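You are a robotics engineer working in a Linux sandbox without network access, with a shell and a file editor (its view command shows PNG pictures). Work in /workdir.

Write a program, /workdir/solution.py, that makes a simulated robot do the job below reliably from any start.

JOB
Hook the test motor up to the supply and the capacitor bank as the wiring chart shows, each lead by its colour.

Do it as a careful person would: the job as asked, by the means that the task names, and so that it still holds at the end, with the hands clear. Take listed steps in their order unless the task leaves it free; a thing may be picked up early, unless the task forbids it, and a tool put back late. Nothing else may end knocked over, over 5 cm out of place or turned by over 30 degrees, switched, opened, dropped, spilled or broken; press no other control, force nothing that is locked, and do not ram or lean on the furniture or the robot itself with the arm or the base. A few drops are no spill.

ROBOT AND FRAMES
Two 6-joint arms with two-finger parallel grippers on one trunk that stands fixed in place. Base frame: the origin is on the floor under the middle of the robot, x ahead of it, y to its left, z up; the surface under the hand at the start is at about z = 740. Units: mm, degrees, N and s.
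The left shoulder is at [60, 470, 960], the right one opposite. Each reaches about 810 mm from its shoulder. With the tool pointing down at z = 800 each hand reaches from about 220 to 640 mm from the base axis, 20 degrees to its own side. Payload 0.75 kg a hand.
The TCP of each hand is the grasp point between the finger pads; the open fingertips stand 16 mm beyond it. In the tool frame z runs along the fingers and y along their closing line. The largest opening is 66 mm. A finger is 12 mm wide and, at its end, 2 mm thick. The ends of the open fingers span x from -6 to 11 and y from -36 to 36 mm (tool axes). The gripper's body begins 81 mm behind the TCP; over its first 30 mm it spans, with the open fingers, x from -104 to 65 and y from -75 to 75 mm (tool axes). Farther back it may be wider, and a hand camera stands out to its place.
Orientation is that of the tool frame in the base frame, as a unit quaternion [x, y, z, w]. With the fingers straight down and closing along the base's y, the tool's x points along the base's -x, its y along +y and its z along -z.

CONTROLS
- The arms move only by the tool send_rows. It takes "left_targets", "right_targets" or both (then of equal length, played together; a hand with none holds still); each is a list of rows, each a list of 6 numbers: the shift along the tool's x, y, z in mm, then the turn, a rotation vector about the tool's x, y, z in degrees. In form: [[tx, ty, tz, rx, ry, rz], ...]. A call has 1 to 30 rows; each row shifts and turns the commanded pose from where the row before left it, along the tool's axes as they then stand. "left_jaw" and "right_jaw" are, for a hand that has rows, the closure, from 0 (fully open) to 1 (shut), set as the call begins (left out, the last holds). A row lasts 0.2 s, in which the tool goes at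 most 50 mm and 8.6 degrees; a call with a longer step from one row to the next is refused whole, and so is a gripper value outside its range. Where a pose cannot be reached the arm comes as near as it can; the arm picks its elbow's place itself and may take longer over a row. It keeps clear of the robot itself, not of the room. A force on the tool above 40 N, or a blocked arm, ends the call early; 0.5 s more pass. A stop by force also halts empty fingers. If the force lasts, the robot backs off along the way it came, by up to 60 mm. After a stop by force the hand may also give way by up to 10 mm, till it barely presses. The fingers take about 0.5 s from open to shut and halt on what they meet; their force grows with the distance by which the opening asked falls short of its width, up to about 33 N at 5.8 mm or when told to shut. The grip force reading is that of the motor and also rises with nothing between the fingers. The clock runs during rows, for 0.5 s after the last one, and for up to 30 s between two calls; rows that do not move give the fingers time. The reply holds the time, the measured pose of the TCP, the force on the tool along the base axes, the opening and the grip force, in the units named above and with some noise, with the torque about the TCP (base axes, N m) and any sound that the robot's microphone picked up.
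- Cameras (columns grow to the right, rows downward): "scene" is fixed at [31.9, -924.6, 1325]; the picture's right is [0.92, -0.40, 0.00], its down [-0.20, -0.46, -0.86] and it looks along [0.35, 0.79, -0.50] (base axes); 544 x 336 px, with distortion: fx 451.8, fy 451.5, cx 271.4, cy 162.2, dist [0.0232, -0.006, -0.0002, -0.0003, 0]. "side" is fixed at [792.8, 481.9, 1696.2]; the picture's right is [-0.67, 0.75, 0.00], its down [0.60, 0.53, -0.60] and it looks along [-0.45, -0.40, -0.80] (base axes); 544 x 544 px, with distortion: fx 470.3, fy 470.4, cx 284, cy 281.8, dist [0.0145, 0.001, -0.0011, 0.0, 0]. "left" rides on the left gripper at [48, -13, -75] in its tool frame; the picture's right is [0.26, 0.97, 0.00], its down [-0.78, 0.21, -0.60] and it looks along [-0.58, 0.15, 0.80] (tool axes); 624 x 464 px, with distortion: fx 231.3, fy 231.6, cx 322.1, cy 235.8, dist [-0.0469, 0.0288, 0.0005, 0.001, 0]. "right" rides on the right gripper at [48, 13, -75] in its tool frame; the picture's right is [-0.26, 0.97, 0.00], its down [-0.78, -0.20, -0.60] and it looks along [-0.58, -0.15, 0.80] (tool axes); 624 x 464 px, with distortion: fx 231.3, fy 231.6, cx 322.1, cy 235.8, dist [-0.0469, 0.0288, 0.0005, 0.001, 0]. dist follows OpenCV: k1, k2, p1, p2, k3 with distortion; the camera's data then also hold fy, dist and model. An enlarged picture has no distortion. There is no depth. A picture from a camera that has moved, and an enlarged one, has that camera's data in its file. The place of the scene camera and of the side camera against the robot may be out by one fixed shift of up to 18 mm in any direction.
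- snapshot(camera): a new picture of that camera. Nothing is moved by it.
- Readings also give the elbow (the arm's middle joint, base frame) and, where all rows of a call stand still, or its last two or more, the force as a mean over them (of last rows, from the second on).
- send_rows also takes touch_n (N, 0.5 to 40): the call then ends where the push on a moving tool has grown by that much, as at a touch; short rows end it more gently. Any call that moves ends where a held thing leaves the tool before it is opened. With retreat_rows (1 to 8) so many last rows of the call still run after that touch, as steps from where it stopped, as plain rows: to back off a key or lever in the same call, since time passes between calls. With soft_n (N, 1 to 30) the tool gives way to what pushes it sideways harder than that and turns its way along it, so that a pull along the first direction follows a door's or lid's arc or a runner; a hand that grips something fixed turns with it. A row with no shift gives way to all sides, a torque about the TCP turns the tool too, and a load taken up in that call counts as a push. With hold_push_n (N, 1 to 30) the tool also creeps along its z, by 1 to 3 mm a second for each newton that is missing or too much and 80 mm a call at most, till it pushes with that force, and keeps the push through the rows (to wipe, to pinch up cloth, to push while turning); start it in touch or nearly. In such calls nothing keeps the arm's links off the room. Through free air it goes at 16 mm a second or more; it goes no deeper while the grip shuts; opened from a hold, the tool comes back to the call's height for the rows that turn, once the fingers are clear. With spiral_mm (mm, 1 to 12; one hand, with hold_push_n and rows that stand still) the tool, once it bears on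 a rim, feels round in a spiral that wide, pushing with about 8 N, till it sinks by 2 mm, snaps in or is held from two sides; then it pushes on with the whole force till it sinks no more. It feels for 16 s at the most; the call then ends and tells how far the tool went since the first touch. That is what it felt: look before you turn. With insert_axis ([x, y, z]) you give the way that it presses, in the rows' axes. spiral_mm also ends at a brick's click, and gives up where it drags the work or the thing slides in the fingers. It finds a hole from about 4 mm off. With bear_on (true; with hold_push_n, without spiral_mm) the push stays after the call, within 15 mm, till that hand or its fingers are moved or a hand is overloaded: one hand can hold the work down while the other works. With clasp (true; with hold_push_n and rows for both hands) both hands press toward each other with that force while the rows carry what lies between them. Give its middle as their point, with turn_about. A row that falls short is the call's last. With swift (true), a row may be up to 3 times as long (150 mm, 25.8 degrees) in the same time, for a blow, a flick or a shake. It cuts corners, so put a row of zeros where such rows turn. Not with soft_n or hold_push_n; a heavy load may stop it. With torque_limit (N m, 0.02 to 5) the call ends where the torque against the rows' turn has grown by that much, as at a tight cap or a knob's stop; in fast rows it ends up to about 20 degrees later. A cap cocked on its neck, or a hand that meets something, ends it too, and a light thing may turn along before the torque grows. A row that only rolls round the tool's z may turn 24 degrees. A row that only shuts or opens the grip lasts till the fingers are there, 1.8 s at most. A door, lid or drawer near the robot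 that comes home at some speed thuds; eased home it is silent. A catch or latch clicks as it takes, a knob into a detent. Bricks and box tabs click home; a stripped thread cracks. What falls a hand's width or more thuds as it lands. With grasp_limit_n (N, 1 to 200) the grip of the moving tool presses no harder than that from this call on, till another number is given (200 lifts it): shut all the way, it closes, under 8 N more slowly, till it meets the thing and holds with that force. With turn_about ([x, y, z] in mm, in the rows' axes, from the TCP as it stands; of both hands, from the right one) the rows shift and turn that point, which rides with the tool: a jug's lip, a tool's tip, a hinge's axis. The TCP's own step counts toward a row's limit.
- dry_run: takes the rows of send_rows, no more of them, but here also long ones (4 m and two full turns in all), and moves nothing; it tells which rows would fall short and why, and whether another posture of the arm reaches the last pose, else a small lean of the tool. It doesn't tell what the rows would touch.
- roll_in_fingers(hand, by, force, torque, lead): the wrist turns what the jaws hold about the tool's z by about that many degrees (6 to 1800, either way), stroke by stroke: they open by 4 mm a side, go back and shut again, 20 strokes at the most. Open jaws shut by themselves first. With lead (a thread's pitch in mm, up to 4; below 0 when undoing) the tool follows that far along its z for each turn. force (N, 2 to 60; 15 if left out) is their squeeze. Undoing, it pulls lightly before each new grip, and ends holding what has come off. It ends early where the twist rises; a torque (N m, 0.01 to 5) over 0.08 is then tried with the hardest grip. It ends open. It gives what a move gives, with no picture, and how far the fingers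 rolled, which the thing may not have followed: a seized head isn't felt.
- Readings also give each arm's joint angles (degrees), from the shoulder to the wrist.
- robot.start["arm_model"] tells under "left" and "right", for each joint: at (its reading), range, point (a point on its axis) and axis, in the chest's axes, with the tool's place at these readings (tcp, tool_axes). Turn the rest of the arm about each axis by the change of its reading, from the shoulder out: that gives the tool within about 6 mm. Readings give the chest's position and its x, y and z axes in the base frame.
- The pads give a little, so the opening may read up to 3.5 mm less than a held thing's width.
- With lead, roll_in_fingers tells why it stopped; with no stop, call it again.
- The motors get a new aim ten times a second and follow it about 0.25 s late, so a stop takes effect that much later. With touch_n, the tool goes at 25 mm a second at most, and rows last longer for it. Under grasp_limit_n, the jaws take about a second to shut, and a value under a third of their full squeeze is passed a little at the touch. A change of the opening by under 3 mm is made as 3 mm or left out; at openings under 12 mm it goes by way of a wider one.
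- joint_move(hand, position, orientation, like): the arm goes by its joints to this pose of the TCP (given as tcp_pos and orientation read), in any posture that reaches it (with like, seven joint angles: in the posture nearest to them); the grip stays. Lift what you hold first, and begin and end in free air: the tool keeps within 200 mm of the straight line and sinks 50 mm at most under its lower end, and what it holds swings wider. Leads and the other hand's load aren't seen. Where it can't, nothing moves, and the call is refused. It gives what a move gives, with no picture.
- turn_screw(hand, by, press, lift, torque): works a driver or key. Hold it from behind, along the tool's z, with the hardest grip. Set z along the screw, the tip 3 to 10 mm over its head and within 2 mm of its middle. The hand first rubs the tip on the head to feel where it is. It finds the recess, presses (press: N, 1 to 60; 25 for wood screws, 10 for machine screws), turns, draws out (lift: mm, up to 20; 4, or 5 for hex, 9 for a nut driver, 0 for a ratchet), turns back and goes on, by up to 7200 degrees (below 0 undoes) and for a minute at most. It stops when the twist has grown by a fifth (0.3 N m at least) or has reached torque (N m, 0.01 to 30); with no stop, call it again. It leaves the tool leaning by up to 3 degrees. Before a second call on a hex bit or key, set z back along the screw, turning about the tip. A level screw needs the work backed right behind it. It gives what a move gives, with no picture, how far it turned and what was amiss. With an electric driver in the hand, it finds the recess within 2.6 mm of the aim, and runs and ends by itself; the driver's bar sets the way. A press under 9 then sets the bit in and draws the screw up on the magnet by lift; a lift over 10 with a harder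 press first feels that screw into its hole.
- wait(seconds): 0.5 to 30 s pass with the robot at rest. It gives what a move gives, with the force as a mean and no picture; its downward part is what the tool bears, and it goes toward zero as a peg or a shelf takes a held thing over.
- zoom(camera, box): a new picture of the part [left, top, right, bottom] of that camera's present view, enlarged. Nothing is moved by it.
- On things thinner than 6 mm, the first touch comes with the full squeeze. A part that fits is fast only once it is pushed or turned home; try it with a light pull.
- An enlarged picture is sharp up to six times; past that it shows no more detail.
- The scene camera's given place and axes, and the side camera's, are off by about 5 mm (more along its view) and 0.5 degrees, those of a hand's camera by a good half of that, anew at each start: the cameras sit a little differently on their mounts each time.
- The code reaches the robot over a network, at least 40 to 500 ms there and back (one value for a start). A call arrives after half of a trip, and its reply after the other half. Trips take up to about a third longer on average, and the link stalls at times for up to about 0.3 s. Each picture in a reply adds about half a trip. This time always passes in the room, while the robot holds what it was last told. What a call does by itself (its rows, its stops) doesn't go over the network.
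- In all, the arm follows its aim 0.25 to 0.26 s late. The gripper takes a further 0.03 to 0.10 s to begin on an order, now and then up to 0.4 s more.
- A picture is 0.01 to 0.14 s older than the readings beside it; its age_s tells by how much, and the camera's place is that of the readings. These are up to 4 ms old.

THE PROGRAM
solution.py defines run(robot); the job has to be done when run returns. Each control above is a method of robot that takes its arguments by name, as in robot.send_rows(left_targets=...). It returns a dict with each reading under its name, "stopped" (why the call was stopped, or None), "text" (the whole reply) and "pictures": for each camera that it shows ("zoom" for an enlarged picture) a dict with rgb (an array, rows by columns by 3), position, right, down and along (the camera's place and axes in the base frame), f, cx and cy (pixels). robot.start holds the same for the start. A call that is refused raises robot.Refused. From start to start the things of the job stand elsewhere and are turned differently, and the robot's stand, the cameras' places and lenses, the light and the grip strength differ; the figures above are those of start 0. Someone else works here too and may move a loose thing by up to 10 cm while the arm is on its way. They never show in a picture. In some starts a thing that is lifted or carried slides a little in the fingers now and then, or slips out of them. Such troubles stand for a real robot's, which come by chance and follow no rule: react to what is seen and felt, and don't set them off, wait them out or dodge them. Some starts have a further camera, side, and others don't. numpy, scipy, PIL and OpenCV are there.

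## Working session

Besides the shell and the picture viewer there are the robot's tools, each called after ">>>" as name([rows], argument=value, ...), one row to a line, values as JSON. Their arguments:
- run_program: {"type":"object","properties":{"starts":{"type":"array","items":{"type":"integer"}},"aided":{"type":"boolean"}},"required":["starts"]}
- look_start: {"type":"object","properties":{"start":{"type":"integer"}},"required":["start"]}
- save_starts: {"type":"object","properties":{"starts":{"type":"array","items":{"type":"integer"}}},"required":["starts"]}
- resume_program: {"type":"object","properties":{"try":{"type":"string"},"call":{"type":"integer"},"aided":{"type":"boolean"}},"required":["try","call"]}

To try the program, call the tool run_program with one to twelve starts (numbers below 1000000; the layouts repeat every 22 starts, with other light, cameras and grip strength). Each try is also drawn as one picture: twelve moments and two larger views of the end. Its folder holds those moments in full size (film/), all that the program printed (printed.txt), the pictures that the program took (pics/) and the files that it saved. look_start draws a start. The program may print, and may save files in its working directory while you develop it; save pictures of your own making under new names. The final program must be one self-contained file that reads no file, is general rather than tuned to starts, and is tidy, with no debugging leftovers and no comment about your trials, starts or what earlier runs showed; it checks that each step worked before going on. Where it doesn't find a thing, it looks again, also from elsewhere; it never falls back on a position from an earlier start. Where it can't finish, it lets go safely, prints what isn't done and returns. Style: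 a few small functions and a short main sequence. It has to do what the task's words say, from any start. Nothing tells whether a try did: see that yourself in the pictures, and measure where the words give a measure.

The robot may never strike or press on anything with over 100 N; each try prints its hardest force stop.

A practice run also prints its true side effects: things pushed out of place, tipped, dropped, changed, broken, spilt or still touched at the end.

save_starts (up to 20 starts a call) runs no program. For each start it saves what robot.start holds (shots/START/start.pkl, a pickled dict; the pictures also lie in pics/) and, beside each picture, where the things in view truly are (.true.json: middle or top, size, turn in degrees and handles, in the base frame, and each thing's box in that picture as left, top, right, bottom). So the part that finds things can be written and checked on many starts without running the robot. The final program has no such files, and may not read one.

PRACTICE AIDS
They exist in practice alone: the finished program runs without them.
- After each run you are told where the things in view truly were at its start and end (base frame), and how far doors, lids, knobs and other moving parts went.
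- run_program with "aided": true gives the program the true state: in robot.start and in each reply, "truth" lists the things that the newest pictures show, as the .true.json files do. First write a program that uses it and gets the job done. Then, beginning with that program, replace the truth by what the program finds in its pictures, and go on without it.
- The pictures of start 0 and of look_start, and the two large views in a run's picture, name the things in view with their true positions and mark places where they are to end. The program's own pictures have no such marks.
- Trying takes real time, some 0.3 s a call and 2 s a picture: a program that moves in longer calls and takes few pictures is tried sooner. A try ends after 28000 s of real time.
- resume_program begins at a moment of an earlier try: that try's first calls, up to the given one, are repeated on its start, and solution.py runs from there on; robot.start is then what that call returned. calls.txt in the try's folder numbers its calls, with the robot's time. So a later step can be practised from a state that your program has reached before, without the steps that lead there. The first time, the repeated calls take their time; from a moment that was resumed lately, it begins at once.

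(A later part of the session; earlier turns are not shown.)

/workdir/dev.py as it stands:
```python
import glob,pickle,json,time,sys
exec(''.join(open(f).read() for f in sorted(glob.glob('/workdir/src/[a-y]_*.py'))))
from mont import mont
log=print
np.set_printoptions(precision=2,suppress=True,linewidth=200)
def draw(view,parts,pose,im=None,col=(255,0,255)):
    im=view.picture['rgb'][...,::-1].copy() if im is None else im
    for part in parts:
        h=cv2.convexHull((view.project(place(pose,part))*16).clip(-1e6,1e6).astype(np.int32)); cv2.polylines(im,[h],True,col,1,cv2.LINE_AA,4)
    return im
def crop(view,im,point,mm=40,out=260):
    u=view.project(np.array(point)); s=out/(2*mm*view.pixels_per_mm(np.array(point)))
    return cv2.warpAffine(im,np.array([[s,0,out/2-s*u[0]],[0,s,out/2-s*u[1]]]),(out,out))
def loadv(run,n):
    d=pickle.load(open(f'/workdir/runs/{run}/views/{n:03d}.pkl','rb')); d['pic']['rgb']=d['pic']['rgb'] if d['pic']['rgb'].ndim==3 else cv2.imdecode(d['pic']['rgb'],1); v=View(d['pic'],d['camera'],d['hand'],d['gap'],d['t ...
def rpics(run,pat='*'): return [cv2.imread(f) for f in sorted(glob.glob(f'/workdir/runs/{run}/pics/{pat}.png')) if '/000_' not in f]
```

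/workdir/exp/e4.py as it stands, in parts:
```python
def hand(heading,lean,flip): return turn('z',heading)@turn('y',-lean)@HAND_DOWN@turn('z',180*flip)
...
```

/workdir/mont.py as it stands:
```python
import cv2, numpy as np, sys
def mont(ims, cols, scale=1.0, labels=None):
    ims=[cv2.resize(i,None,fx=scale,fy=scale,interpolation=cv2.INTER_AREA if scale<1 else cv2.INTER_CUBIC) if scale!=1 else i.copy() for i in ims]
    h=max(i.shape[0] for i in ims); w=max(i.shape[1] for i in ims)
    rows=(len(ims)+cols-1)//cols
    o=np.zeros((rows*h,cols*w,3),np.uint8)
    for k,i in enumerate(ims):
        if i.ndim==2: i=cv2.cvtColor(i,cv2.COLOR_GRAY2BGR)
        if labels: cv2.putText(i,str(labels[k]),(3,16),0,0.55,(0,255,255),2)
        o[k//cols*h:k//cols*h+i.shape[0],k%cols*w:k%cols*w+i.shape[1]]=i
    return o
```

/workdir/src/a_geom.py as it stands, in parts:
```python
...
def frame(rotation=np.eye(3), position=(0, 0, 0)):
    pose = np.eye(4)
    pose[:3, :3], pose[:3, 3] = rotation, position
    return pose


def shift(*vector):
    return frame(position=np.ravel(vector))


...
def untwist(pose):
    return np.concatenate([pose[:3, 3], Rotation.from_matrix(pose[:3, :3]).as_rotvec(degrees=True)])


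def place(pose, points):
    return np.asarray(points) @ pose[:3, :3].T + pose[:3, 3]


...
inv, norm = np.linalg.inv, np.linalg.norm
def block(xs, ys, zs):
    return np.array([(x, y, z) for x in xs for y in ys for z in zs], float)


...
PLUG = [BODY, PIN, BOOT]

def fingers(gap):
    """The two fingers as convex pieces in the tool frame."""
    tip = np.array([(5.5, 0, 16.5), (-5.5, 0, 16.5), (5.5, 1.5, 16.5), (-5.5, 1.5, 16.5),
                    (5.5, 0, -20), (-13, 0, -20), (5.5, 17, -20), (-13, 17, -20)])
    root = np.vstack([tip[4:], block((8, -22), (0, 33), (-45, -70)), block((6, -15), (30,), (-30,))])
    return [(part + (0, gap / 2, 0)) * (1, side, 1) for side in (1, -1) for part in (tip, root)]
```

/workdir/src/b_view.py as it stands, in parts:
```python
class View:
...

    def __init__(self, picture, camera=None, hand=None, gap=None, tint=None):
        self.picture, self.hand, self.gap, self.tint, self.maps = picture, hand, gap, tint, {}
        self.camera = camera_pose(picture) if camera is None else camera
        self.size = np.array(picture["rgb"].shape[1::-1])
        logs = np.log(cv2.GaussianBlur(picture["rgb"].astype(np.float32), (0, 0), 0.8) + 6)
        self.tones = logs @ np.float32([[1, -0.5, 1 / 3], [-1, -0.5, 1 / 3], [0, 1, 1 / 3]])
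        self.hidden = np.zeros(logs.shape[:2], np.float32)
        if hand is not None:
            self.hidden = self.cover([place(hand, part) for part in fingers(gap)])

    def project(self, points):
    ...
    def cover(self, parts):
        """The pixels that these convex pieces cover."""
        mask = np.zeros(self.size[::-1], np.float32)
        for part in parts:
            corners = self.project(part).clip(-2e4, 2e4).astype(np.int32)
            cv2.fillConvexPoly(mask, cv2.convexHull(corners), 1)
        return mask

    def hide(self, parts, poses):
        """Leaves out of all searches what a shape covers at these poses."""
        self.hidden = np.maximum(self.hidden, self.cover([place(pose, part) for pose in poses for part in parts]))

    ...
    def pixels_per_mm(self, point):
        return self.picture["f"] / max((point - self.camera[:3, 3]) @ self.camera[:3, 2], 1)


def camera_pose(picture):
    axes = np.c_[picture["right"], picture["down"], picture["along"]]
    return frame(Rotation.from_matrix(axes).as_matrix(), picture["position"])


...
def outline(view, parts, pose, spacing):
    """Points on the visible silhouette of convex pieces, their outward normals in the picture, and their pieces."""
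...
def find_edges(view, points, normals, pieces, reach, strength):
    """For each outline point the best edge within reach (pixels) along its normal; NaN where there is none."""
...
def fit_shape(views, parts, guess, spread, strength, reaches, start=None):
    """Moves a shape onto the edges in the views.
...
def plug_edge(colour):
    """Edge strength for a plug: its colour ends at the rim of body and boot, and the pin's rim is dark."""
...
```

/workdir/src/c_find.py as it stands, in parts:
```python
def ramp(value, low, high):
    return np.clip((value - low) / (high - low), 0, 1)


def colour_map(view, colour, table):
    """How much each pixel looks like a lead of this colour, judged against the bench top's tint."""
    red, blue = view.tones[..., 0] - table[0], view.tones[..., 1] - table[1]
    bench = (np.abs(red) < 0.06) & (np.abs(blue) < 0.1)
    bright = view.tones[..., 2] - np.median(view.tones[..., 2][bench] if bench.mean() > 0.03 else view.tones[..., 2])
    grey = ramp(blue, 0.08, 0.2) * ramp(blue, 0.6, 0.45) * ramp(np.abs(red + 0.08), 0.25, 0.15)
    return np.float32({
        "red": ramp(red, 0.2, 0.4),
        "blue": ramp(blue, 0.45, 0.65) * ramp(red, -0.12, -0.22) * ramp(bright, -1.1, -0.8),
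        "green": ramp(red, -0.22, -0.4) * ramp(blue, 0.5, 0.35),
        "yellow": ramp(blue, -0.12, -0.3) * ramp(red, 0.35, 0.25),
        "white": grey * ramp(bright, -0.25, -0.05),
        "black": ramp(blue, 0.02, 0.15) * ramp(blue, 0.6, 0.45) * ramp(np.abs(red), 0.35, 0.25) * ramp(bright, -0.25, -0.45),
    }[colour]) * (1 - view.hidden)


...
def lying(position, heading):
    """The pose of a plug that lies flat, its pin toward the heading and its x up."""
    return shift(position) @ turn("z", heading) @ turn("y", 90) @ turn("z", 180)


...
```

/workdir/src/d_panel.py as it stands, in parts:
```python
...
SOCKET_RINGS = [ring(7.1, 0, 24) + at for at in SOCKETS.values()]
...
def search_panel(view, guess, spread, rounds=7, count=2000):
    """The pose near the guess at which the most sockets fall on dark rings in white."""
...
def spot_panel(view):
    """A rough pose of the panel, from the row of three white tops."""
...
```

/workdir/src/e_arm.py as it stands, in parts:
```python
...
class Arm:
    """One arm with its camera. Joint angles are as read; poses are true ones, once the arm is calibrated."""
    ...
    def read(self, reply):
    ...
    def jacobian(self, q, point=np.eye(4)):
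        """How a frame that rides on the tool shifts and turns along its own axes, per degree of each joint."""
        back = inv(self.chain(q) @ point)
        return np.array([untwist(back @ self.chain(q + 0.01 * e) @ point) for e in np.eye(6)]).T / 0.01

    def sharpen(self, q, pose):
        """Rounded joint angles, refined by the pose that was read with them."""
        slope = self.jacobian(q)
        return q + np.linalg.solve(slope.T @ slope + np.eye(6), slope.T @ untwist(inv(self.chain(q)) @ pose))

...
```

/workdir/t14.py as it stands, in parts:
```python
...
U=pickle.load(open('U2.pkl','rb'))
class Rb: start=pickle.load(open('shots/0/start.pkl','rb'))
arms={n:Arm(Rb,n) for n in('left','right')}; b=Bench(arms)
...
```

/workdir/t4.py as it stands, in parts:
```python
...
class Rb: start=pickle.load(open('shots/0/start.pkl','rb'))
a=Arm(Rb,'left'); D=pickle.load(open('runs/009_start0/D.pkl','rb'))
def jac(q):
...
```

View /workdir/v/a.png

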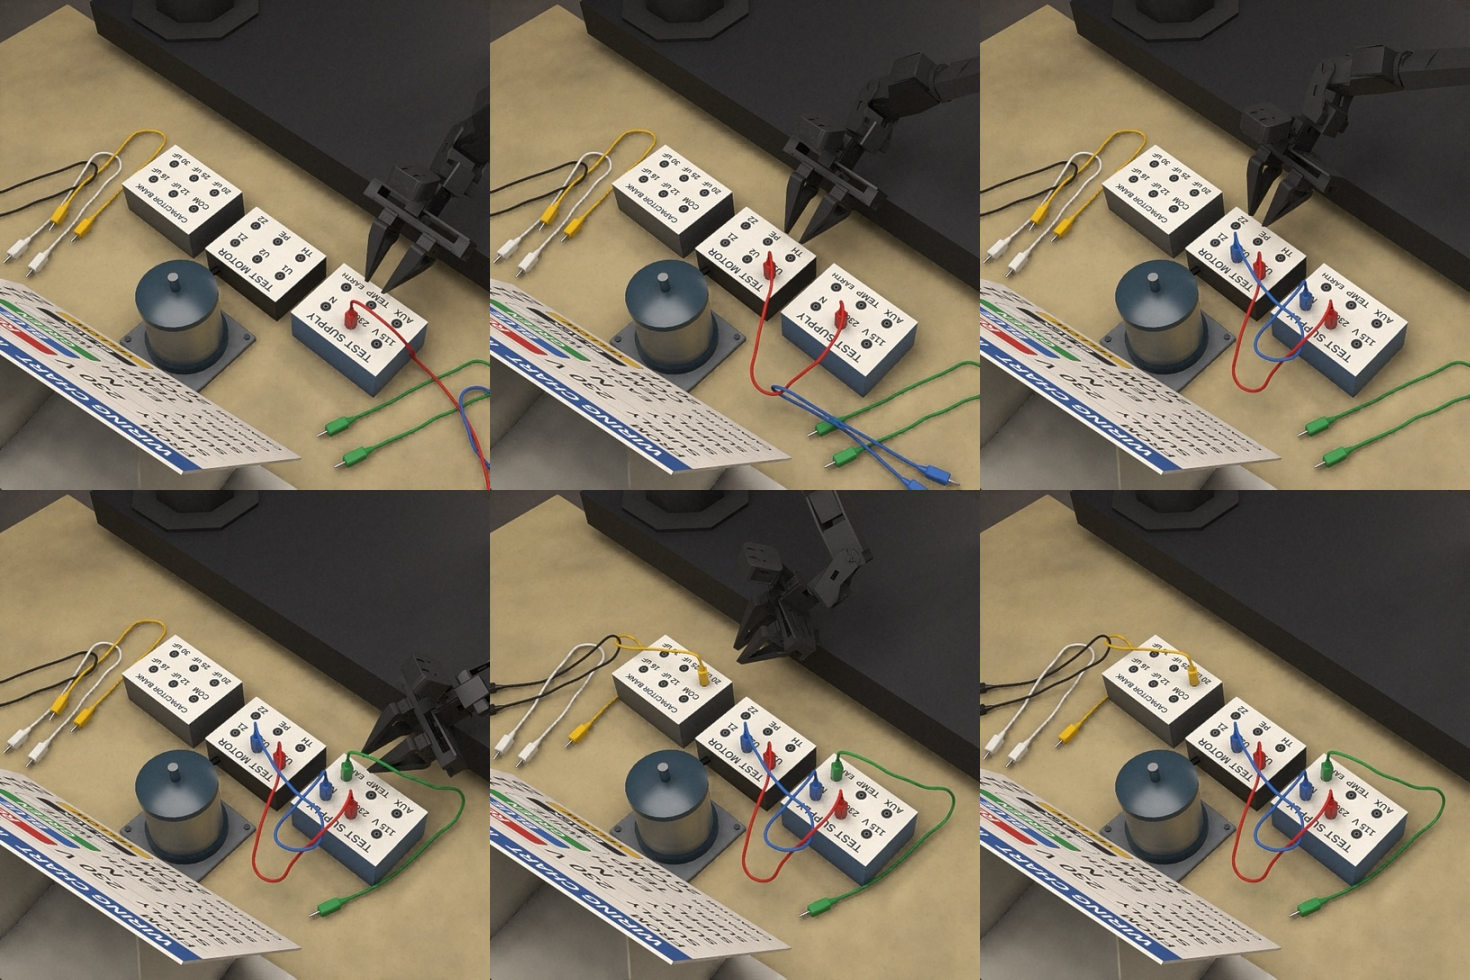

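```bash
cd /workdir && cat > t21.py <<'EOF'
from dev import *
for r in ('015_start5','015_start0','015_start2','015_start20'):
    v=loadv(r,2); p=spot_panel(v); print(r,untwist(p))
    for n in (2,3,4):
        v=loadv(r,n)
        for seed in range(1):
            t=time.time(); g=search_panel(v,p,np.array([3,3,3,1,1,1])*3)
            pose,sh=fit_shape([v],SOCKET_RINGS,g,np.array([4,4,4,1.5,1.5,1.5])*3,dark_edge,[2.5,1.5,.7]); print('  ',n,untwist(pose),(sh>.7).sum(),'%.2f'%(time.time()-t))
v=loadv('015_start5',2); w=loadv('015_start5',3)
cv2.imwrite('v/a.png',mont([draw(x,SOCKET_RINGS,spot_panel(v)) for x in (v,w)],2))
EOF
python3 t21.py
```

```text
015_start5 [454. -24. 788.   0.   0.  -5.]
   2 [461.03 -28.14 798.68  -1.74   0.06   0.25] 6 0.41
   3 [461.5   -2.13 785.86   2.32  -1.94   1.55] 10 0.26
   4 [450.25 -14.36 783.38   0.94   0.67   1.52] 8 0.24
015_start0 [354. -80. 788.   0.   0.   0.]
   2 [353.21 -75.69 798.3   -3.37  -0.92   0.41] 14 0.25
   3 [350.65 -72.91 792.36  -3.52  -0.41   0.55] 12 0.25
   4 [348.15 -50.71 788.7   -0.44   0.     0.52] 11 0.27
015_start2 [406.  84. 788.   0.   0.  -5.]
   2 [408.39  77.6  777.95   5.23   0.39  -2.83] 17 0.24
   3 [398.07  72.   775.9    4.6    1.45  -3.49] 17 0.33
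   4 [413.96  89.78 786.37   1.26   0.42  -2.06] 8 0.24
015_start20 [442.   0. 788.   0.   0.  -5.]
   2 [450.29   0.08 784.58   0.1    0.28  -1.  ] 14 0.23
   3 [450.28   0.73 785.34   0.01   0.06  -1.  ] 11 0.25
   4 [451.36   1.56 787.22   0.15   0.33  -0.62] 12 0.25
```

View /workdir/v/a.png

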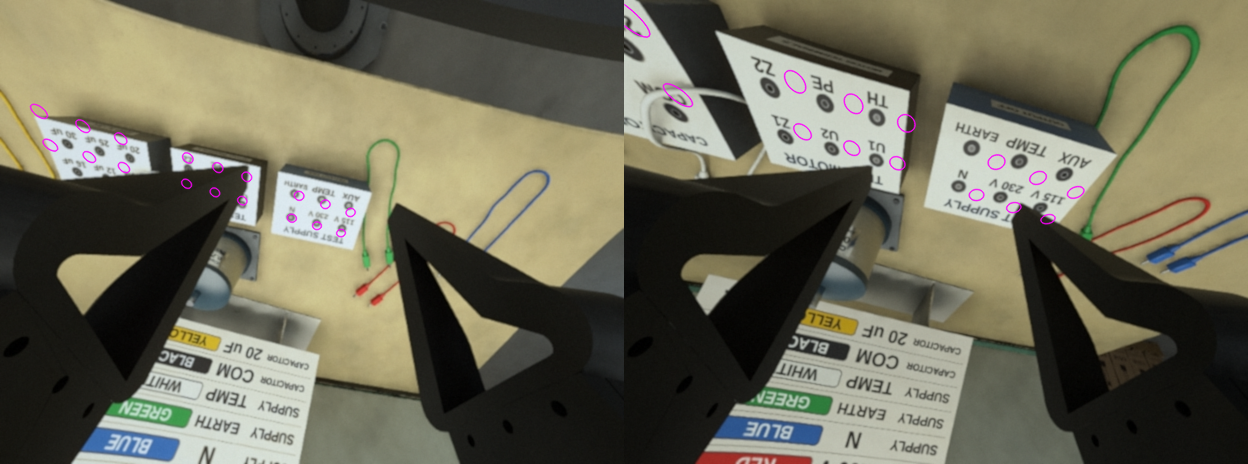

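```bash
cd /workdir && cat > t22.py <<'EOF'
from dev import *
ims=[]
for r,n in (('015_start5',3),('015_start20',79),('015_start0',26),('015_start0',68),('015_start0',25),('015_start20',111)):
    v=loadv(r,n); im=np.uint8((v.picture['rgb'][...,::-1]/255.)**.5*255).copy(); ims.append(cv2.resize(draw(v,fingers(v.gap),v.hand,im),(520,387)))
cv2.imwrite('v/a.png',mont(ims,3))
EOF
python3 t22.py
```

```text
(no output)
```

View /workdir/v/a.png

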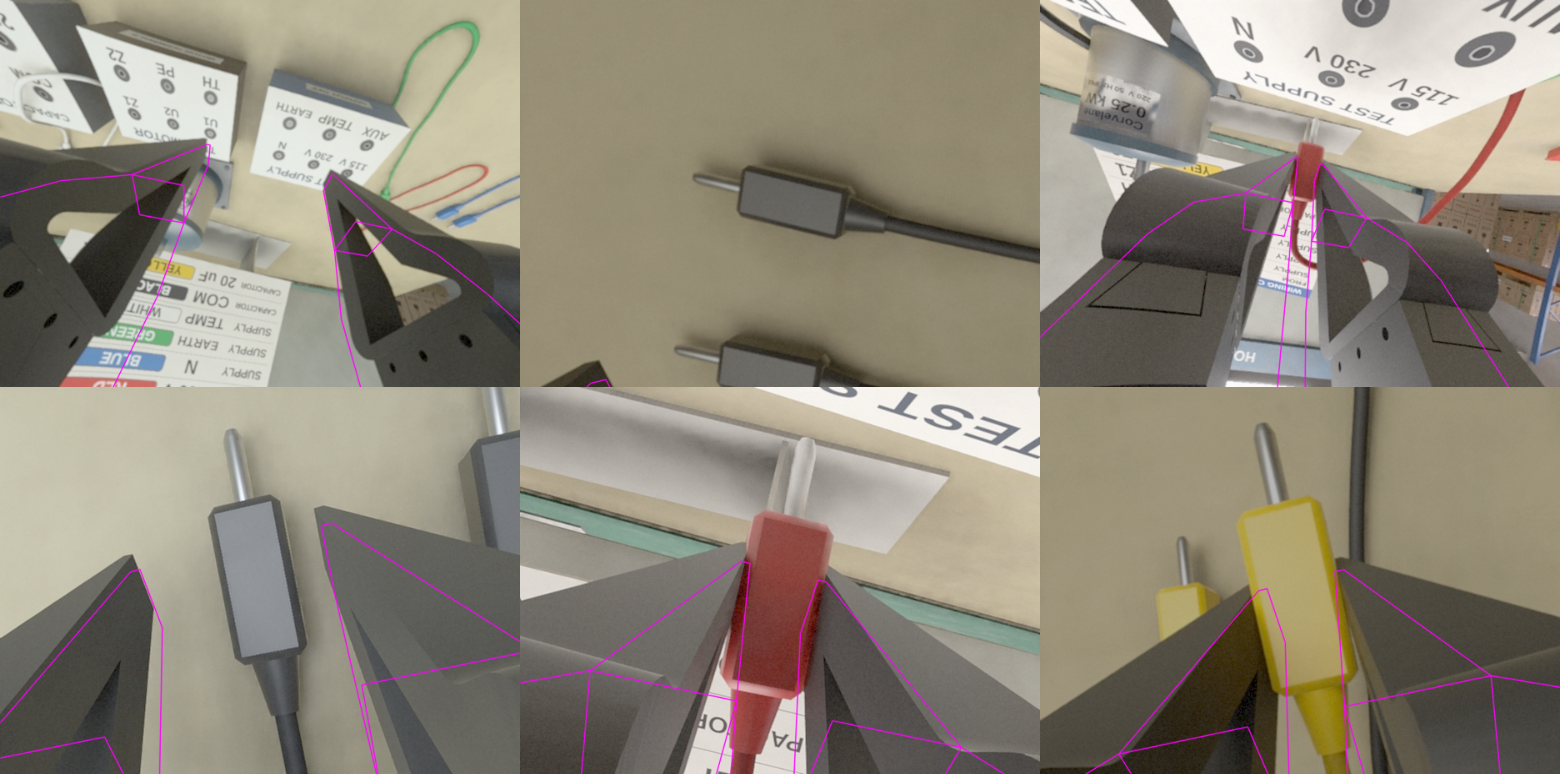

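```bash
cd /workdir && python3 - <<'EOF'
p='src/a_geom.py'; s=open(p).read()
old=s[s.index('def fingers(gap):'):]
new='''def finger(gap, side):
    """One finger as convex pieces in the tool frame."""
    tip = np.vstack([block((6.5, -6), (0, 2), (17,)), block((14, -13), (0, 17), (-20,))])
    root = np.vstack([tip[4:], block((20, -15), (3, 33), (-30,)), block((20, -22), (6, 40), (-45, -68))])
    return [(part + (0, gap / 2, 0)) * (1, side, 1) for part in (tip, root)]
'''
s=s.replace(old,new); open(p,'w').write(s)
p='src/b_view.py'; s=open(p).read()
s=s.replace("self.hidden = self.cover([place(hand, part) for part in fingers(gap)])","self.hide(finger(gap, 1) + finger(gap, -1), [hand])")
open(p,'w').write(s)
EOF
sed -i 's/fingers(v.gap)/finger(v.gap,1)+finger(v.gap,-1)/; s/(520,387)/(390,290)/; s/mont(ims,3)/mont(ims+[cv2.resize(np.uint8(loadv("015_start20",n).likeness("yellow")*255),(390,290)) for n in (105,114)],4)/' t22.py; python3 t22.py; python3 - <<'EOF'
from dev import *
for r,n in (('015_start20',105),('015_start20',114),('015_start20',104),('015_start2',119),('015_start20',24),('015_start0',68),('015_start2',71),('015_start20',81),('014_start20',32),('014_start4',43),('014_start2',35)):
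    v=loadv(r,n); L=v.d.get('loc',{}); P=v.hand@L['held'] if 'held' in L else L['plug'] if 'plug' in L else lying(v.d['args'][0],0)
    u=v.project(place(P,(6.5,0,0))).astype(int); t=v.tones[u[1]-5:u[1]+5,u[0]-5:u[0]+5].mean((0,1))
    red, blue = v.tones[..., 0] - v.tint[0], v.tones[..., 1] - v.tint[1]; bench = (np.abs(red) < 0.06) & (np.abs(blue) < 0.1)
    print(r,n,L.get('colour'),t[:2]-v.tint[:2],'%.2f'%(t[2]-np.median(v.tones[...,2][bench])),v.picture['rgb'][u[1],u[0]],v.tint)
EOF
```

```text
015_start20 105 yellow [ 0.04 -0.37] 0.19 [118 104  51] [ 0.09 -0.35  4.66]
015_start20 114 yellow [ 0.22 -0.81] -0.38 [21 15  2] [ 0.09 -0.35  4.66]
015_start20 104 yellow [ 0.08 -0.45] 0.24 [128 107  49] [ 0.09 -0.35  4.66]
015_start2 119 yellow [ 0.1 -0.5] 0.09 [223 175  82] [ 0.14 -0.35  5.14]
015_start20 24 red [ 0.5  -0.06] -0.09 [255 141 128] [ 0.08 -0.33  5.27]
015_start0 68 black [-0.09  0.29] -0.13 [83 88 92] [ 0.03 -0.21  5.14]
015_start2 71 black [-0.07  0.27] -0.25 [103  95  92] [ 0.14 -0.35  5.14]
015_start20 81 black [-0.06  0.24] -0.14 [47 45 40] [ 0.09 -0.35  4.66]
014_start20 32 None [-0.08  0.28] 0.46 [130 129 121] [ 0.09 -0.35  4.66]
014_start4 43 None [-0.08  0.25] 0.47 [153 149 138] [ 0.12 -0.34  5.15]
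014_start2 35 None [-0.08  0.25] 0.57 [255 240 225] [ 0.14 -0.35  5.15]
```

View /workdir/v/a.png

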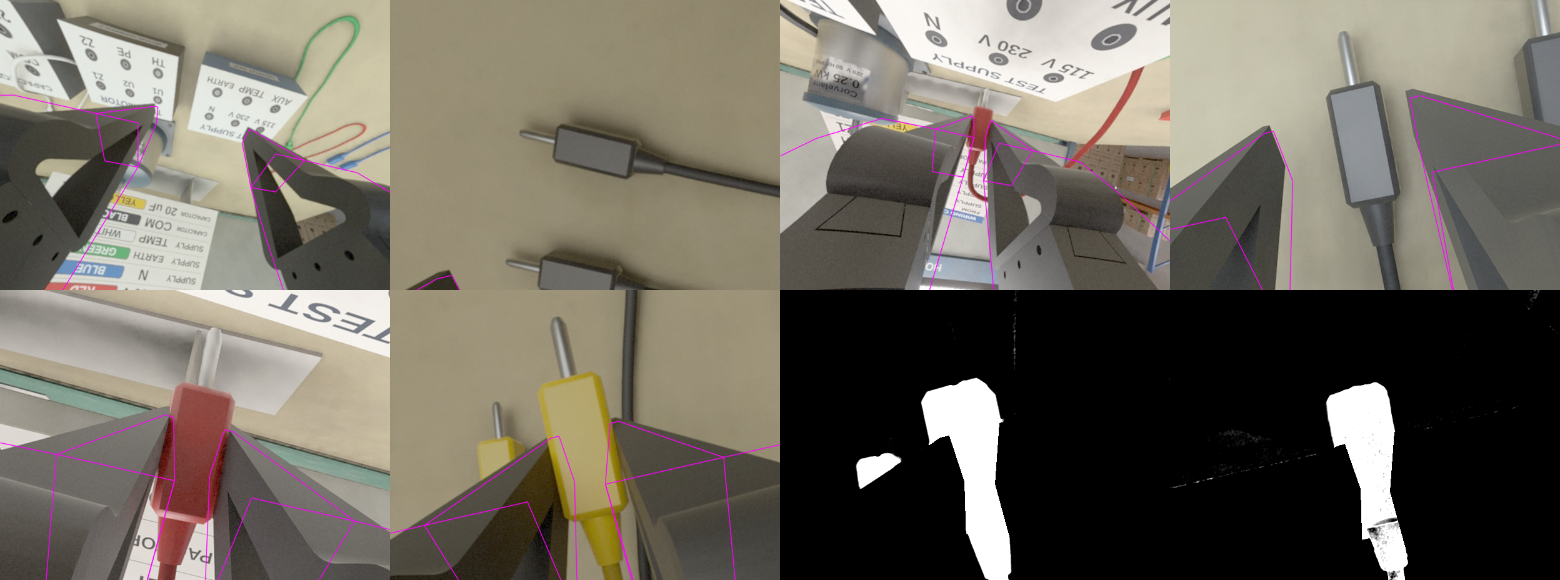

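```bash
cd /workdir && python3 - <<'EOF'
p='src/b_view.py'; s=open(p).read()
s=s.replace('''    def __init__(self, picture, camera=None, hand=None, gap=None, tint=None):
        self.picture, self.hand, self.gap, self.tint, self.maps = picture, hand, gap, tint, {}
        self.camera = camera_pose(picture) if camera is None else camera
''','''    def __init__(self, picture, camera=None, hand=None, gap=None, tint=None):
        self.picture, self.hand, self.gap, self.tint, self.maps = picture, hand, gap, tint, {}
        self.camera = camera_pose(picture) if camera is None else camera
''')
s=s.replace('''ramp(np.abs(red), 0.35, 0.25) * ramp(bright, -0.25, -0.45),''','''ramp(np.abs(red), 0.35, 0.25) * ramp(bright, 0.15, 0.0),''')
s=s.replace('''"white": grey * ramp(bright, -0.25, -0.05),''','''"white": grey * ramp(bright, -0.15, 0.05),''')
open(p,'w').write(s)
EOF
cat > t23.py <<'EOF'
from dev import *
def groups(runs):
    for r in runs:
        G=[]
        for f in sorted(glob.glob(f'runs/{r}/views/*.pkl')):
            d=pickle.load(open(f,'rb'))
            if d['caller']=='pick' and G: yield r,G; G=[]
            if d['caller']=='measure_held': G.append(int(f[-7:-4]))
        if G: yield r,G
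if __name__=='__main__':
  GS=[(r,[loadv(r,n) for n in G[:5]],G) for r,G in groups(['015_start0','015_start2','015_start5','015_start20']) if len(G)>=3]
  for mode in ('both','near','none'):
    dev=[];S=[]
    for r,V,G in GS:
        out=[]; h0=V[0].d['loc']['held']; c=V[0].d['loc']['colour']; side=1 if V[0].d['arm']=='left' else -1
        for v in V:
            v.hidden[:]=0; v.maps={}
            if mode!='none': v.hide(finger(v.gap,-side)+(finger(v.gap,side) if mode=='both' else []),[v.hand])
            P,sh=fit_shape([v],PLUG,v.hand@h0,(2.5,1.5,4,1.5,6,1.5),plug_edge(c),(4,2,1,.5,.4)); out.append(untwist(inv(v.hand@h0@shift(0,0,28))@P@shift(0,0,28))); S.append(sh)
        out=np.array(out); dev.append(out-np.median(out,0))
        if mode=='none': print(r,c,G[0],'x',out[:,0],'pitch',out[:,4],'y %.1f'%out[0,1])
    D=np.vstack(dev); print(mode,'rms',np.sqrt((D**2).mean(0)),'shares',np.mean(S,0),np.min(S,0))
EOF
python3 t23.py
```

```text
both rms [1.44 0.33 0.99 0.53 2.35 0.72] shares [0.8  0.49 0.73] [0.43 0.04 0.  ]
near rms [1.3  0.32 0.98 0.53 2.18 0.73] shares [0.68 0.49 0.73] [0.21 0.04 0.09]
015_start0 red 24 x [ 0.71 -0.57  0.94] pitch [-0.16 -2.12  0.33] y 0.2
015_start0 red 36 x [ 0.27 -1.4   0.04] pitch [-0.44 -4.65 -1.35] y -0.2
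015_start0 blue 46 x [-0.35 -2.01  0.21] pitch [-2.13 -5.25 -1.54] y -0.0
015_start0 blue 55 x [-5.31 -4.12 -4.3  -4.28 -4.51] pitch [-12.42 -11.92 -12.18 -11.63 -11.68] y -0.6
015_start0 green 80 x [-1.79  0.22 -1.73 -0.19 -1.17] pitch [-2.2  -0.86 -3.16 -1.29 -2.73] y -0.8
015_start0 yellow 105 x [-5.52 -4.85 -4.97 -5.42 -4.7 ] pitch [-4.64 -5.49 -5.46 -6.57 -4.6 ] y -1.7
015_start2 red 24 x [0.69 0.09 0.42] pitch [-0.57 -1.44 -1.16] y 0.3
015_start2 red 33 x [-2.75 -2.88 -2.57 -2.84 -2.01] pitch [-13.27 -12.2  -12.13 -11.79 -11.27] y -0.2
015_start2 blue 47 x [-0.01 -0.58  0.14] pitch [-0.85 -2.72 -1.46] y 0.6
015_start2 blue 57 x [ 0.12 -0.53 -0.57] pitch [-0.78 -3.86 -4.79] y 0.6
015_start5 red 23 x [0.38 0.13 0.52] pitch [ 0.23 -0.45  0.27] y -0.5
015_start5 red 32 x [-4.34 -3.92 -3.55 -3.93 -3.76] pitch [-4.72 -5.43 -5.52 -4.97 -5.75] y -0.9
015_start5 blue 63 x [-2.91 -5.36 -4.06 -5.58 -4.29] pitch [-0.15 -4.86 -2.8  -4.64 -3.34] y -1.1
015_start5 blue 82 x [-0.88 -3.62 -1.17 -4.43 -4.02] pitch [-0.37 -3.75 -0.47 -6.06 -4.98] y -0.6
015_start20 red 30 x [ 2.33  0.89  1.59  2.14 -4.06] pitch [  0.27  -2.55  -1.28  -0.08 -11.04] y 0.8
015_start20 blue 52 x [-1.73 -2.41 -2.13] pitch [-4.08 -5.13 -4.35] y 1.5
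015_start20 blue 62 x [-0.22 -3.48 -1.15 -0.6  -2.28] pitch [-0.62 -7.67 -3.18 -2.45 -5.44] y 0.5
015_start20 green 93 x [-0.15 -1.59 -1.94] pitch [-1.42 -4.03 -5.42] y 0.5
015_start20 yellow 111 x [6.19 5.76 5.87 5.21 8.64] pitch [-0.39  0.06  0.68 -0.58  4.65] y -0.2
none rms [1.05 0.27 0.74 0.49 1.83 0.61] shares [0.69 0.4  0.79] [0.41 0.   0.13]
```

```bash
cd /workdir && cat > t24.py <<'EOF'
from dev import *
ims=[]
for r,n0,n in (('015_start0',24,24),('015_start0',24,25),('015_start0',24,27),('015_start0',55,55),('015_start20',111,111),('015_start20',111,114),('015_start0',105,105),('015_start20',24,24)):
    v=loadv(r,n); L=loadv(r,n0).d['loc']; v.hidden[:]=0
    P,sh=fit_shape([v],PLUG,v.hand@L['held'],(2.5,1.5,4,1.5,6,1.5),plug_edge(L['colour']),(4,2,1,.5,.4)); print(n,untwist(inv(v.hand@L['held'])@P),sh,v.pixels_per_mm(P[:3,3]))
    im=v.picture['rgb'][...,::-1].copy()
    if im.mean()<70: im=np.uint8((im/255.)**.6*255)
    pts,nr,pc=outline(v,PLUG,P,9); g,vis=find_edges(v,place(P,pts),nr,pc,6,plug_edge(L['colour'])); px=v.project(place(P,pts)); e=px+nr*(g-(px*nr).sum(1))[:,None]
    im=cv2.resize(im,None,fx=1.5,fy=1.5)
    for a,b in zip(px,e):
        cv2.circle(im,tuple(np.int32((a*1.5+.25)*16)),16,(255,0,255),-1,cv2.LINE_AA,4)
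        if np.isfinite(b).all(): cv2.circle(im,tuple(np.int32((b*1.5+.25)*16)),16,(0,255,0),-1,cv2.LINE_AA,4)
    c=int(v.project(place(P,(0,0,4)))[0]*1.5); ims.append(im[:660,c-130:c+130])
cv2.imwrite('v/a.png',mont(ims[:3]+ims[3:6],6))
EOF
python3 t24.py
```

```text
24 [ 0.78 -0.43 -1.86 -1.28 -0.16 -1.37] [0.58 0.56 0.83] 7.1017650298103545
25 [ 0.46 -0.34 -2.02 -0.11 -2.12 -1.6 ] [0.8  0.   0.84] 7.129711325019228
27 [ 0.78 -0.48 -2.03  0.37  0.33 -0.65] [0.64 0.43 0.83] 7.153876190051601
55 [  0.72  -0.27   1.17   0.67 -12.42  -0.09] [0.72 0.59 1.  ] 7.098818051339938
111 [ 6.38  0.1   0.03  0.52 -0.39  1.71] [0.81 0.63 0.84] 7.544038057950519
114 [ 5.54 -0.08  0.06  0.09  0.68  1.4 ] [0.64 0.44 0.54] 7.322988534789511
105 [-3.27 -0.97 -0.39  1.32 -4.64  2.48] [0.74 0.65 0.58] 6.801973339489522
24 [ 1.24  0.62 -5.59 -0.74 -0.82 -2.43] [0.52 0.59 1.  ] 7.14776247277312
```

View /workdir/v/a.png

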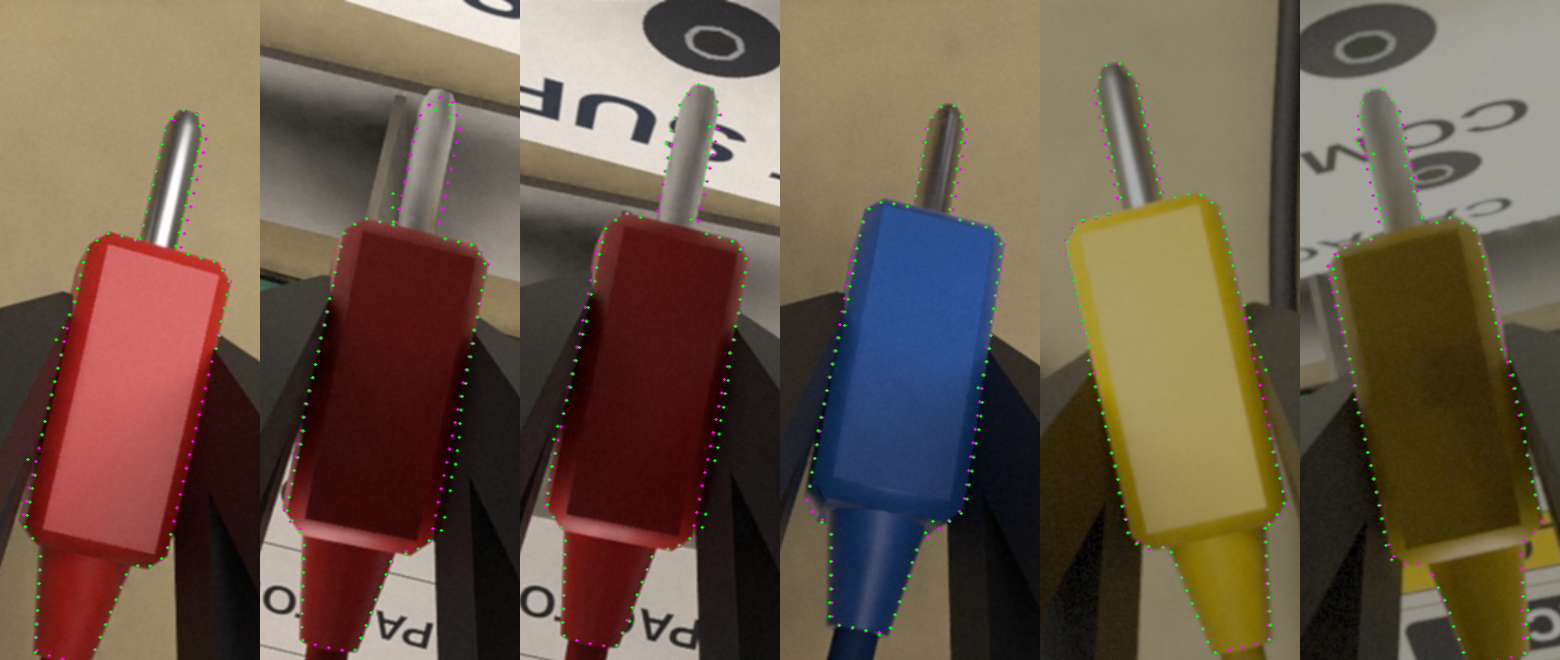

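```bash
cd /workdir && for s in 0 2 20; do echo == $s; awk '/^CHECKPOINT/{print} /^  over/{o=$0} /^  enter/{e=$0} /^  press/{if(e)print "   ",e; e=""; p=$0} /^  unload/{print "   ",p; print "   ",$0} /^  held/{if(e)print "  MISS",e; e=""} /seated/{if(e)print "  MISS",e; e=""}' runs/015_start$s/log.txt | cut -c1-110 | grep -v -E "black|PE|Z2"; done
```

```text
== 0
CHECKPOINT red 230 V call 49 clock 90.7 view 19
      enter 6 [-1.3 -0.1  4.8  0.2 -0.1 -0.2] [-1.8  6.   7.4]
      press 23 [-0.6 -0.1 14.3  0.1  0.4 -0.1] [ 3.5 -5.  16.8] heard: snap None
      unload [-0.9  0.1 13.9  0.2  0.  -0.4] [-0.2 -0.3 -0.2]
CHECKPOINT red U1 call 95 clock 161.2 view 29
      enter 6 [-1.8  0.   5.1  0.2 -0.2  0.1] [ 2.1 -2.3  5. ]
      press 17 [-1.5  0.3 14.6  0.1  0.1 -0.1] [ 3.8 -5.7 12.9] heard: snap None
      unload [-2.1  0.2 14.1 -0.  -0.2  0.2] [-0.4 -0.   0.2]
CHECKPOINT blue N call 145 clock 234.7 view 41
      enter 6 [-0.5 -0.6  4.1  0.4 -0.4 -0.2] [0.3 1.5 7. ]
      press 23 [-0.3 -0.4 14.2  0.2 -0.1 -0. ] [ 4.1 -3.7 16.3] heard: snap None
      unload [-0.7 -0.3 13.8  0.4 -0.3 -0.4] [ 1.  -2.5 -0.8]
CHECKPOINT blue U2 call 189 clock 303.1 view 51
  MISS   enter 6 [-0.8 -2.3  1.1  0.3 -0.5  0.2] [-2.6  2.6 10.5]
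      enter 6 [-1.3 -0.1  4.6 -0.3 -0.2  0.5] [0.2 0.9 6. ]
      press 27 [-0.9  0.  14.7 -0.1  0.1  0.4] [ 0.8  1.  24.4] heard: snap None
      unload [-1.5  0.2 14.2 -0.7 -0.2  0.7] [-1.1  9.3 -2.5]
CHECKPOINT green EARTH call 279 clock 445.7 view 74
  MISS   enter 6 [-1.5 -1.2  1.5  0.4 -0.8  0.1] [-2.   2.7 14.5]
  MISS   enter 6 [-0.6  0.   4.   0.2 -0.4  0.1] [ 0.3 -1.4  6.2]
      enter 6 [-0.8  0.1  4.5  0.  -0.2 -0. ] [-0.2  0.7  7.1]
      press 23 [ 0.9  0.6 14.5 -0.2  0.5  0.1] [ 5.5 -7.4 14.7] heard: snap None
      unload [ 0.1  0.7 14.   0.1 -0.2 -0.1] [-1.5  1.   0.1]
CHECKPOINT yellow 20 uF call 366 clock 575.7 view 95
  MISS   enter 6 [ 1.   1.  -0.6 -0.4 -0.3 -0.2] [-4.8 -2.4 26.7]
      enter 6 [-2.1 -0.2  6.7  0.2 -0.3  0.3] [-2.  -9.2  5.7]
      press 23 [-2.2 -0.6 13.8  0.3 -0.1  0.4] [ 1.5  1.1 17.9] heard: snap None
      unload [-2.  -0.5 13.7  0.4 -0.3  0. ] [ 0.3 -0.9 -0.6]
== 2
CHECKPOINT red 230 V call 49 clock 84.7 view 19
      enter 6 [-1.6  0.9  4.6 -0.1 -0.   0.2] [2.1 0.5 5.6]
      press 23 [-1.2  2.1 13.7 -0.5  0.4  0.4] [ 7.2 -3.2 15. ] heard: snap None
      unload [-0.6  0.6 14.4  0.2  0.3  0. ] [-0.1 -1.6 -0.6]
CHECKPOINT red U1 call 95 clock 149.3 view 29
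  MISS   enter 6 [-1.5 -2.4  0.5  0.1 -0.2  0.4] [-9.1 10.2 17.6]
      enter 6 [-1.5  1.3  4.7 -0.1 -0.2  0.2] [0.1 0.8 5.8]
      press 23 [-2.   2.  13.6 -0.3  0.3  0.7] [ 3.3  0.7 18.5] heard: snap None
      unload [-1.3  0.9 14.   0.  -0.   0. ] [-0.2  0.2  0.3]
CHECKPOINT blue N call 162 clock 238.8 view 42
      enter 6 [-1.4  1.1  5.5  0.  -0.2  0. ] [1.8 2.5 7.1]
      press 17 [-0.9  1.8 11.6  0.1  0.1 -0.2] [ 7.1 -5.5  8.5] heard: snap None
      unload [-0.7  0.9 12.1 -0.2 -0.   0.3] [0.3 0.  0.2]
CHECKPOINT blue U2 call 205 clock 298.8 view 52
      enter 6 [-0.6  0.7  6.6 -0.  -0.2 -0.3] [-4.1  7.8  6.5]
      press 17 [-1.   1.9 13.1 -0.1  0.2 -0.2] [ 5.1 -3.2 12. ] heard: snap None
      unload [-0.5  0.8 13.4  0.1 -0.1 -0.4] [ 2.1 -1.1 -1.1]
CHECKPOINT green EARTH call 290 clock 414.9 view 83
CHECKPOINT yellow 20 uF call 326 clock 464.7 view 95
== 20
CHECKPOINT red 230 V call 49 clock 102.5 view 19
  MISS   enter 6 [-2.2 -2.6  0.2 -0.4 -0.5  0.1] [-8.5  7.5 17.5]
  MISS   enter 6 [-2.4  0.2  3.7 -0.  -0.4 -0.2] [3.4 2.8 6.8]
      enter 6 [-1.3 -0.2  5.7  0.1 -0.2  0. ] [3.5 0.2 6.4]
      press 23 [-1.1  0.3 13.5 -0.1  0.1 -0. ] [ 6.2 -4.1 15.3] heard: snap None
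      unload [-1.3 -0.  13.6  0.1 -0.  -0.1] [ 1.8 -0.3 -2.8]
CHECKPOINT red U1 call 149 clock 262.8 view 43
CHECKPOINT blue N call 153 clock 271.1 view 45
      enter 6 [-1.3  0.1  6.   0.  -0.1 -0.1] [1.8 0.7 5.7]
      press 23 [-0.3  0.6 13.  -0.5  0.5  0.4] [ 2.4  0.  18.8] heard: snap None
      unload [-0.3  0.3 12.9  0.2 -0.  -0.4] [-2.3 -1.5 -0. ]
CHECKPOINT blue U2 call 204 clock 351.0 view 57
  MISS   enter 6 [-0.9 -2.3 -0.6  0.2 -0.5  0.4] [-6.8  8.7 15.2]
      enter 6 [-3.   0.2  6.5  0.2  0.1  0.1] [-2.1  4.4 11. ]
      press 30 [-0.3  0.4 15.   0.   0.7  0.3] [ 1.8 -2.1 27. ] heard: snap None
      unload [-0.3  0.2 14.7 -0.5  0.   0.4] [ 0.1  3.7 -0. ]
CHECKPOINT green EARTH call 307 clock 521.8 view 87
      enter 6 [-2.   0.8  6.1  0.3 -0.3 -0.4] [3.9 1.4 7.4]
      press 30 [-0.7  0.8 13.9 -0.1  0.2 -0.2] [ 4.9 -2.9 22.7] heard: snap None
      unload [-0.8  0.3 13.9  0.4 -0.2 -0.6] [-2.3 -0.5 -0.7]
CHECKPOINT yellow 20 uF call 367 clock 633.0 view 100
  MISS   enter 6 [-3.1  1.2  0.9  0.1 -0.5 -0.4] [-1.5 -3.5 17.8]
  MISS   enter 6 [-2.4  1.7 -0.1 -0.2 -0.6 -0.5] [-2.6 -1.2 20.2]
  MISS   enter 6 [-2.7  2.1 -0.5 -0.7 -1.  -0.1] [-2.2 -2.4 19.1]
```

```bash
cd /workdir && cat > t25.py <<'EOF'
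from dev import *
D=pickle.load(open('runs/009_start0/D.pkl','rb'))
class R: start=pickle.load(open('shots/0/start.pkl','rb'))
a=Arm(R,'left')
W,H=520,250; ims=[]
for j in range(6):
  im=np.full((H,W,3),255,np.uint8); cv2.line(im,(W//2,0),(W//2,H),(200,)*3); cv2.line(im,(0,H//2),(W,H//2),(200,)*3)
  for g in range(3):
    d=D[22*g:22*g+22]; q=np.array([a.sharpen(x['q'],x['pose']) for x in d]); c=np.array([x['cmd'] for x in d]); e=(q-c)[:,j]; e-=e.mean(); dq=np.diff(q[:,j])
    tau=np.array([np.degrees(a.jacobian(qq)[:3].T@x['pose'][:3,:3].T@np.array(x['fm']))/1000+a.jacobian(qq)[3:].T@x['pose'][:3,:3].T@np.array(x['t']) for qq,x in zip(q,d)])[:,j]
    k=np.polyfit(e,tau,1); print(j,g,'e+ %.2f e- %.2f sd %.2f %.2f'%(e[1:][dq>.1].mean(),e[1:][dq<-.1].mean(),e[1:][dq>.1].std(),e[1:][dq<-.1].std()),'tau+ %.2f tau- %.2f sd %.2f %.2f'%(tau[1:][dq>.1].mean(),tau[1:][dq<-.1].mean(),tau[1:][dq>.1].std(),tau[1:][dq<-.1].std()),'K %.0f r %.2f'%(k[0]*57.3,np.corrcoef(e,tau)[0,1]))
    for x,y in zip(dq,e[1:]): cv2.circle(im,(int(W/2+x*80),int(H/2-y*110)),3,[(255,0,0),(0,160,0),(0,0,255)][g],-1)
  cv2.putText(im,'q%d'%(j+1),(5,20),0,.6,0); ims.append(im)
cv2.imwrite('v/a.png',mont(ims,3))
EOF
python3 t25.py
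```

```text
0 0 e+ -0.11 e- 0.13 sd 0.10 0.07 tau+ -0.15 tau- 0.10 sd 0.51 0.46 K 25 r 0.11
0 1 e+ -0.22 e- 0.11 sd 0.20 0.12 tau+ 0.10 tau- 0.13 sd 0.12 0.18 K 18 r 0.42
0 2 e+ -0.10 e- 0.14 sd 0.08 0.08 tau+ -0.07 tau- 0.01 sd 0.17 0.11 K 26 r 0.42
1 0 e+ -0.63 e- 0.47 sd 0.15 0.11 tau+ -0.58 tau- 1.49 sd 0.25 0.28 K 98 r 0.94
1 1 e+ -0.57 e- 0.55 sd 0.12 0.15 tau+ -0.68 tau- 1.70 sd 0.15 0.32 K 121 r 0.95
1 2 e+ -0.76 e- 0.70 sd 0.11 0.15 tau+ -0.21 tau- 0.80 sd 0.48 0.50 K 35 r 0.61
2 0 e+ -0.34 e- 0.26 sd 0.12 0.16 tau+ -0.62 tau- 0.90 sd 0.14 0.17 K 117 r 0.85
2 1 e+ -0.31 e- 0.23 sd 0.15 0.17 tau+ -0.50 tau- 1.01 sd 0.30 0.37 K 109 r 0.82
2 2 e+ -0.34 e- 0.34 sd 0.06 0.19 tau+ -1.30 tau- 0.89 sd 0.52 0.67 K 186 r 0.84
3 0 e+ -0.03 e- 0.02 sd 0.21 0.24 tau+ 0.01 tau- 0.16 sd 0.25 0.25 K 15 r 0.22
3 1 e+ 0.03 e- -0.05 sd 0.24 0.41 tau+ 0.00 tau- 0.02 sd 0.06 0.07 K -1 r -0.10
3 2 e+ -0.06 e- 0.04 sd 0.08 0.13 tau+ -0.08 tau- 0.06 sd 0.07 0.05 K 9 r 0.22
4 0 e+ -0.12 e- 0.09 sd 0.12 0.17 tau+ 0.10 tau- 0.26 sd 0.50 0.46 K 54 r 0.33
4 1 e+ -0.13 e- 0.14 sd 0.20 0.28 tau+ 0.12 tau- 0.32 sd 0.44 0.25 K 15 r 0.18
4 2 e+ -0.15 e- 0.17 sd 0.19 0.06 tau+ -0.23 tau- -0.54 sd 0.77 0.58 K -41 r -0.20
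5 0 e+ 0.03 e- 0.02 sd 0.34 0.23 tau+ 0.02 tau- 0.01 sd 0.04 0.05 K 2 r 0.23
5 1 e+ -0.02 e- 0.05 sd 0.36 0.20 tau+ 0.04 tau- 0.01 sd 0.02 0.05 K -2 r -0.21
5 2 e+ -0.18 e- 0.07 sd 0.14 0.20 tau+ 0.00 tau- 0.00 sd 0.03 0.02 K 2 r 0.25
```

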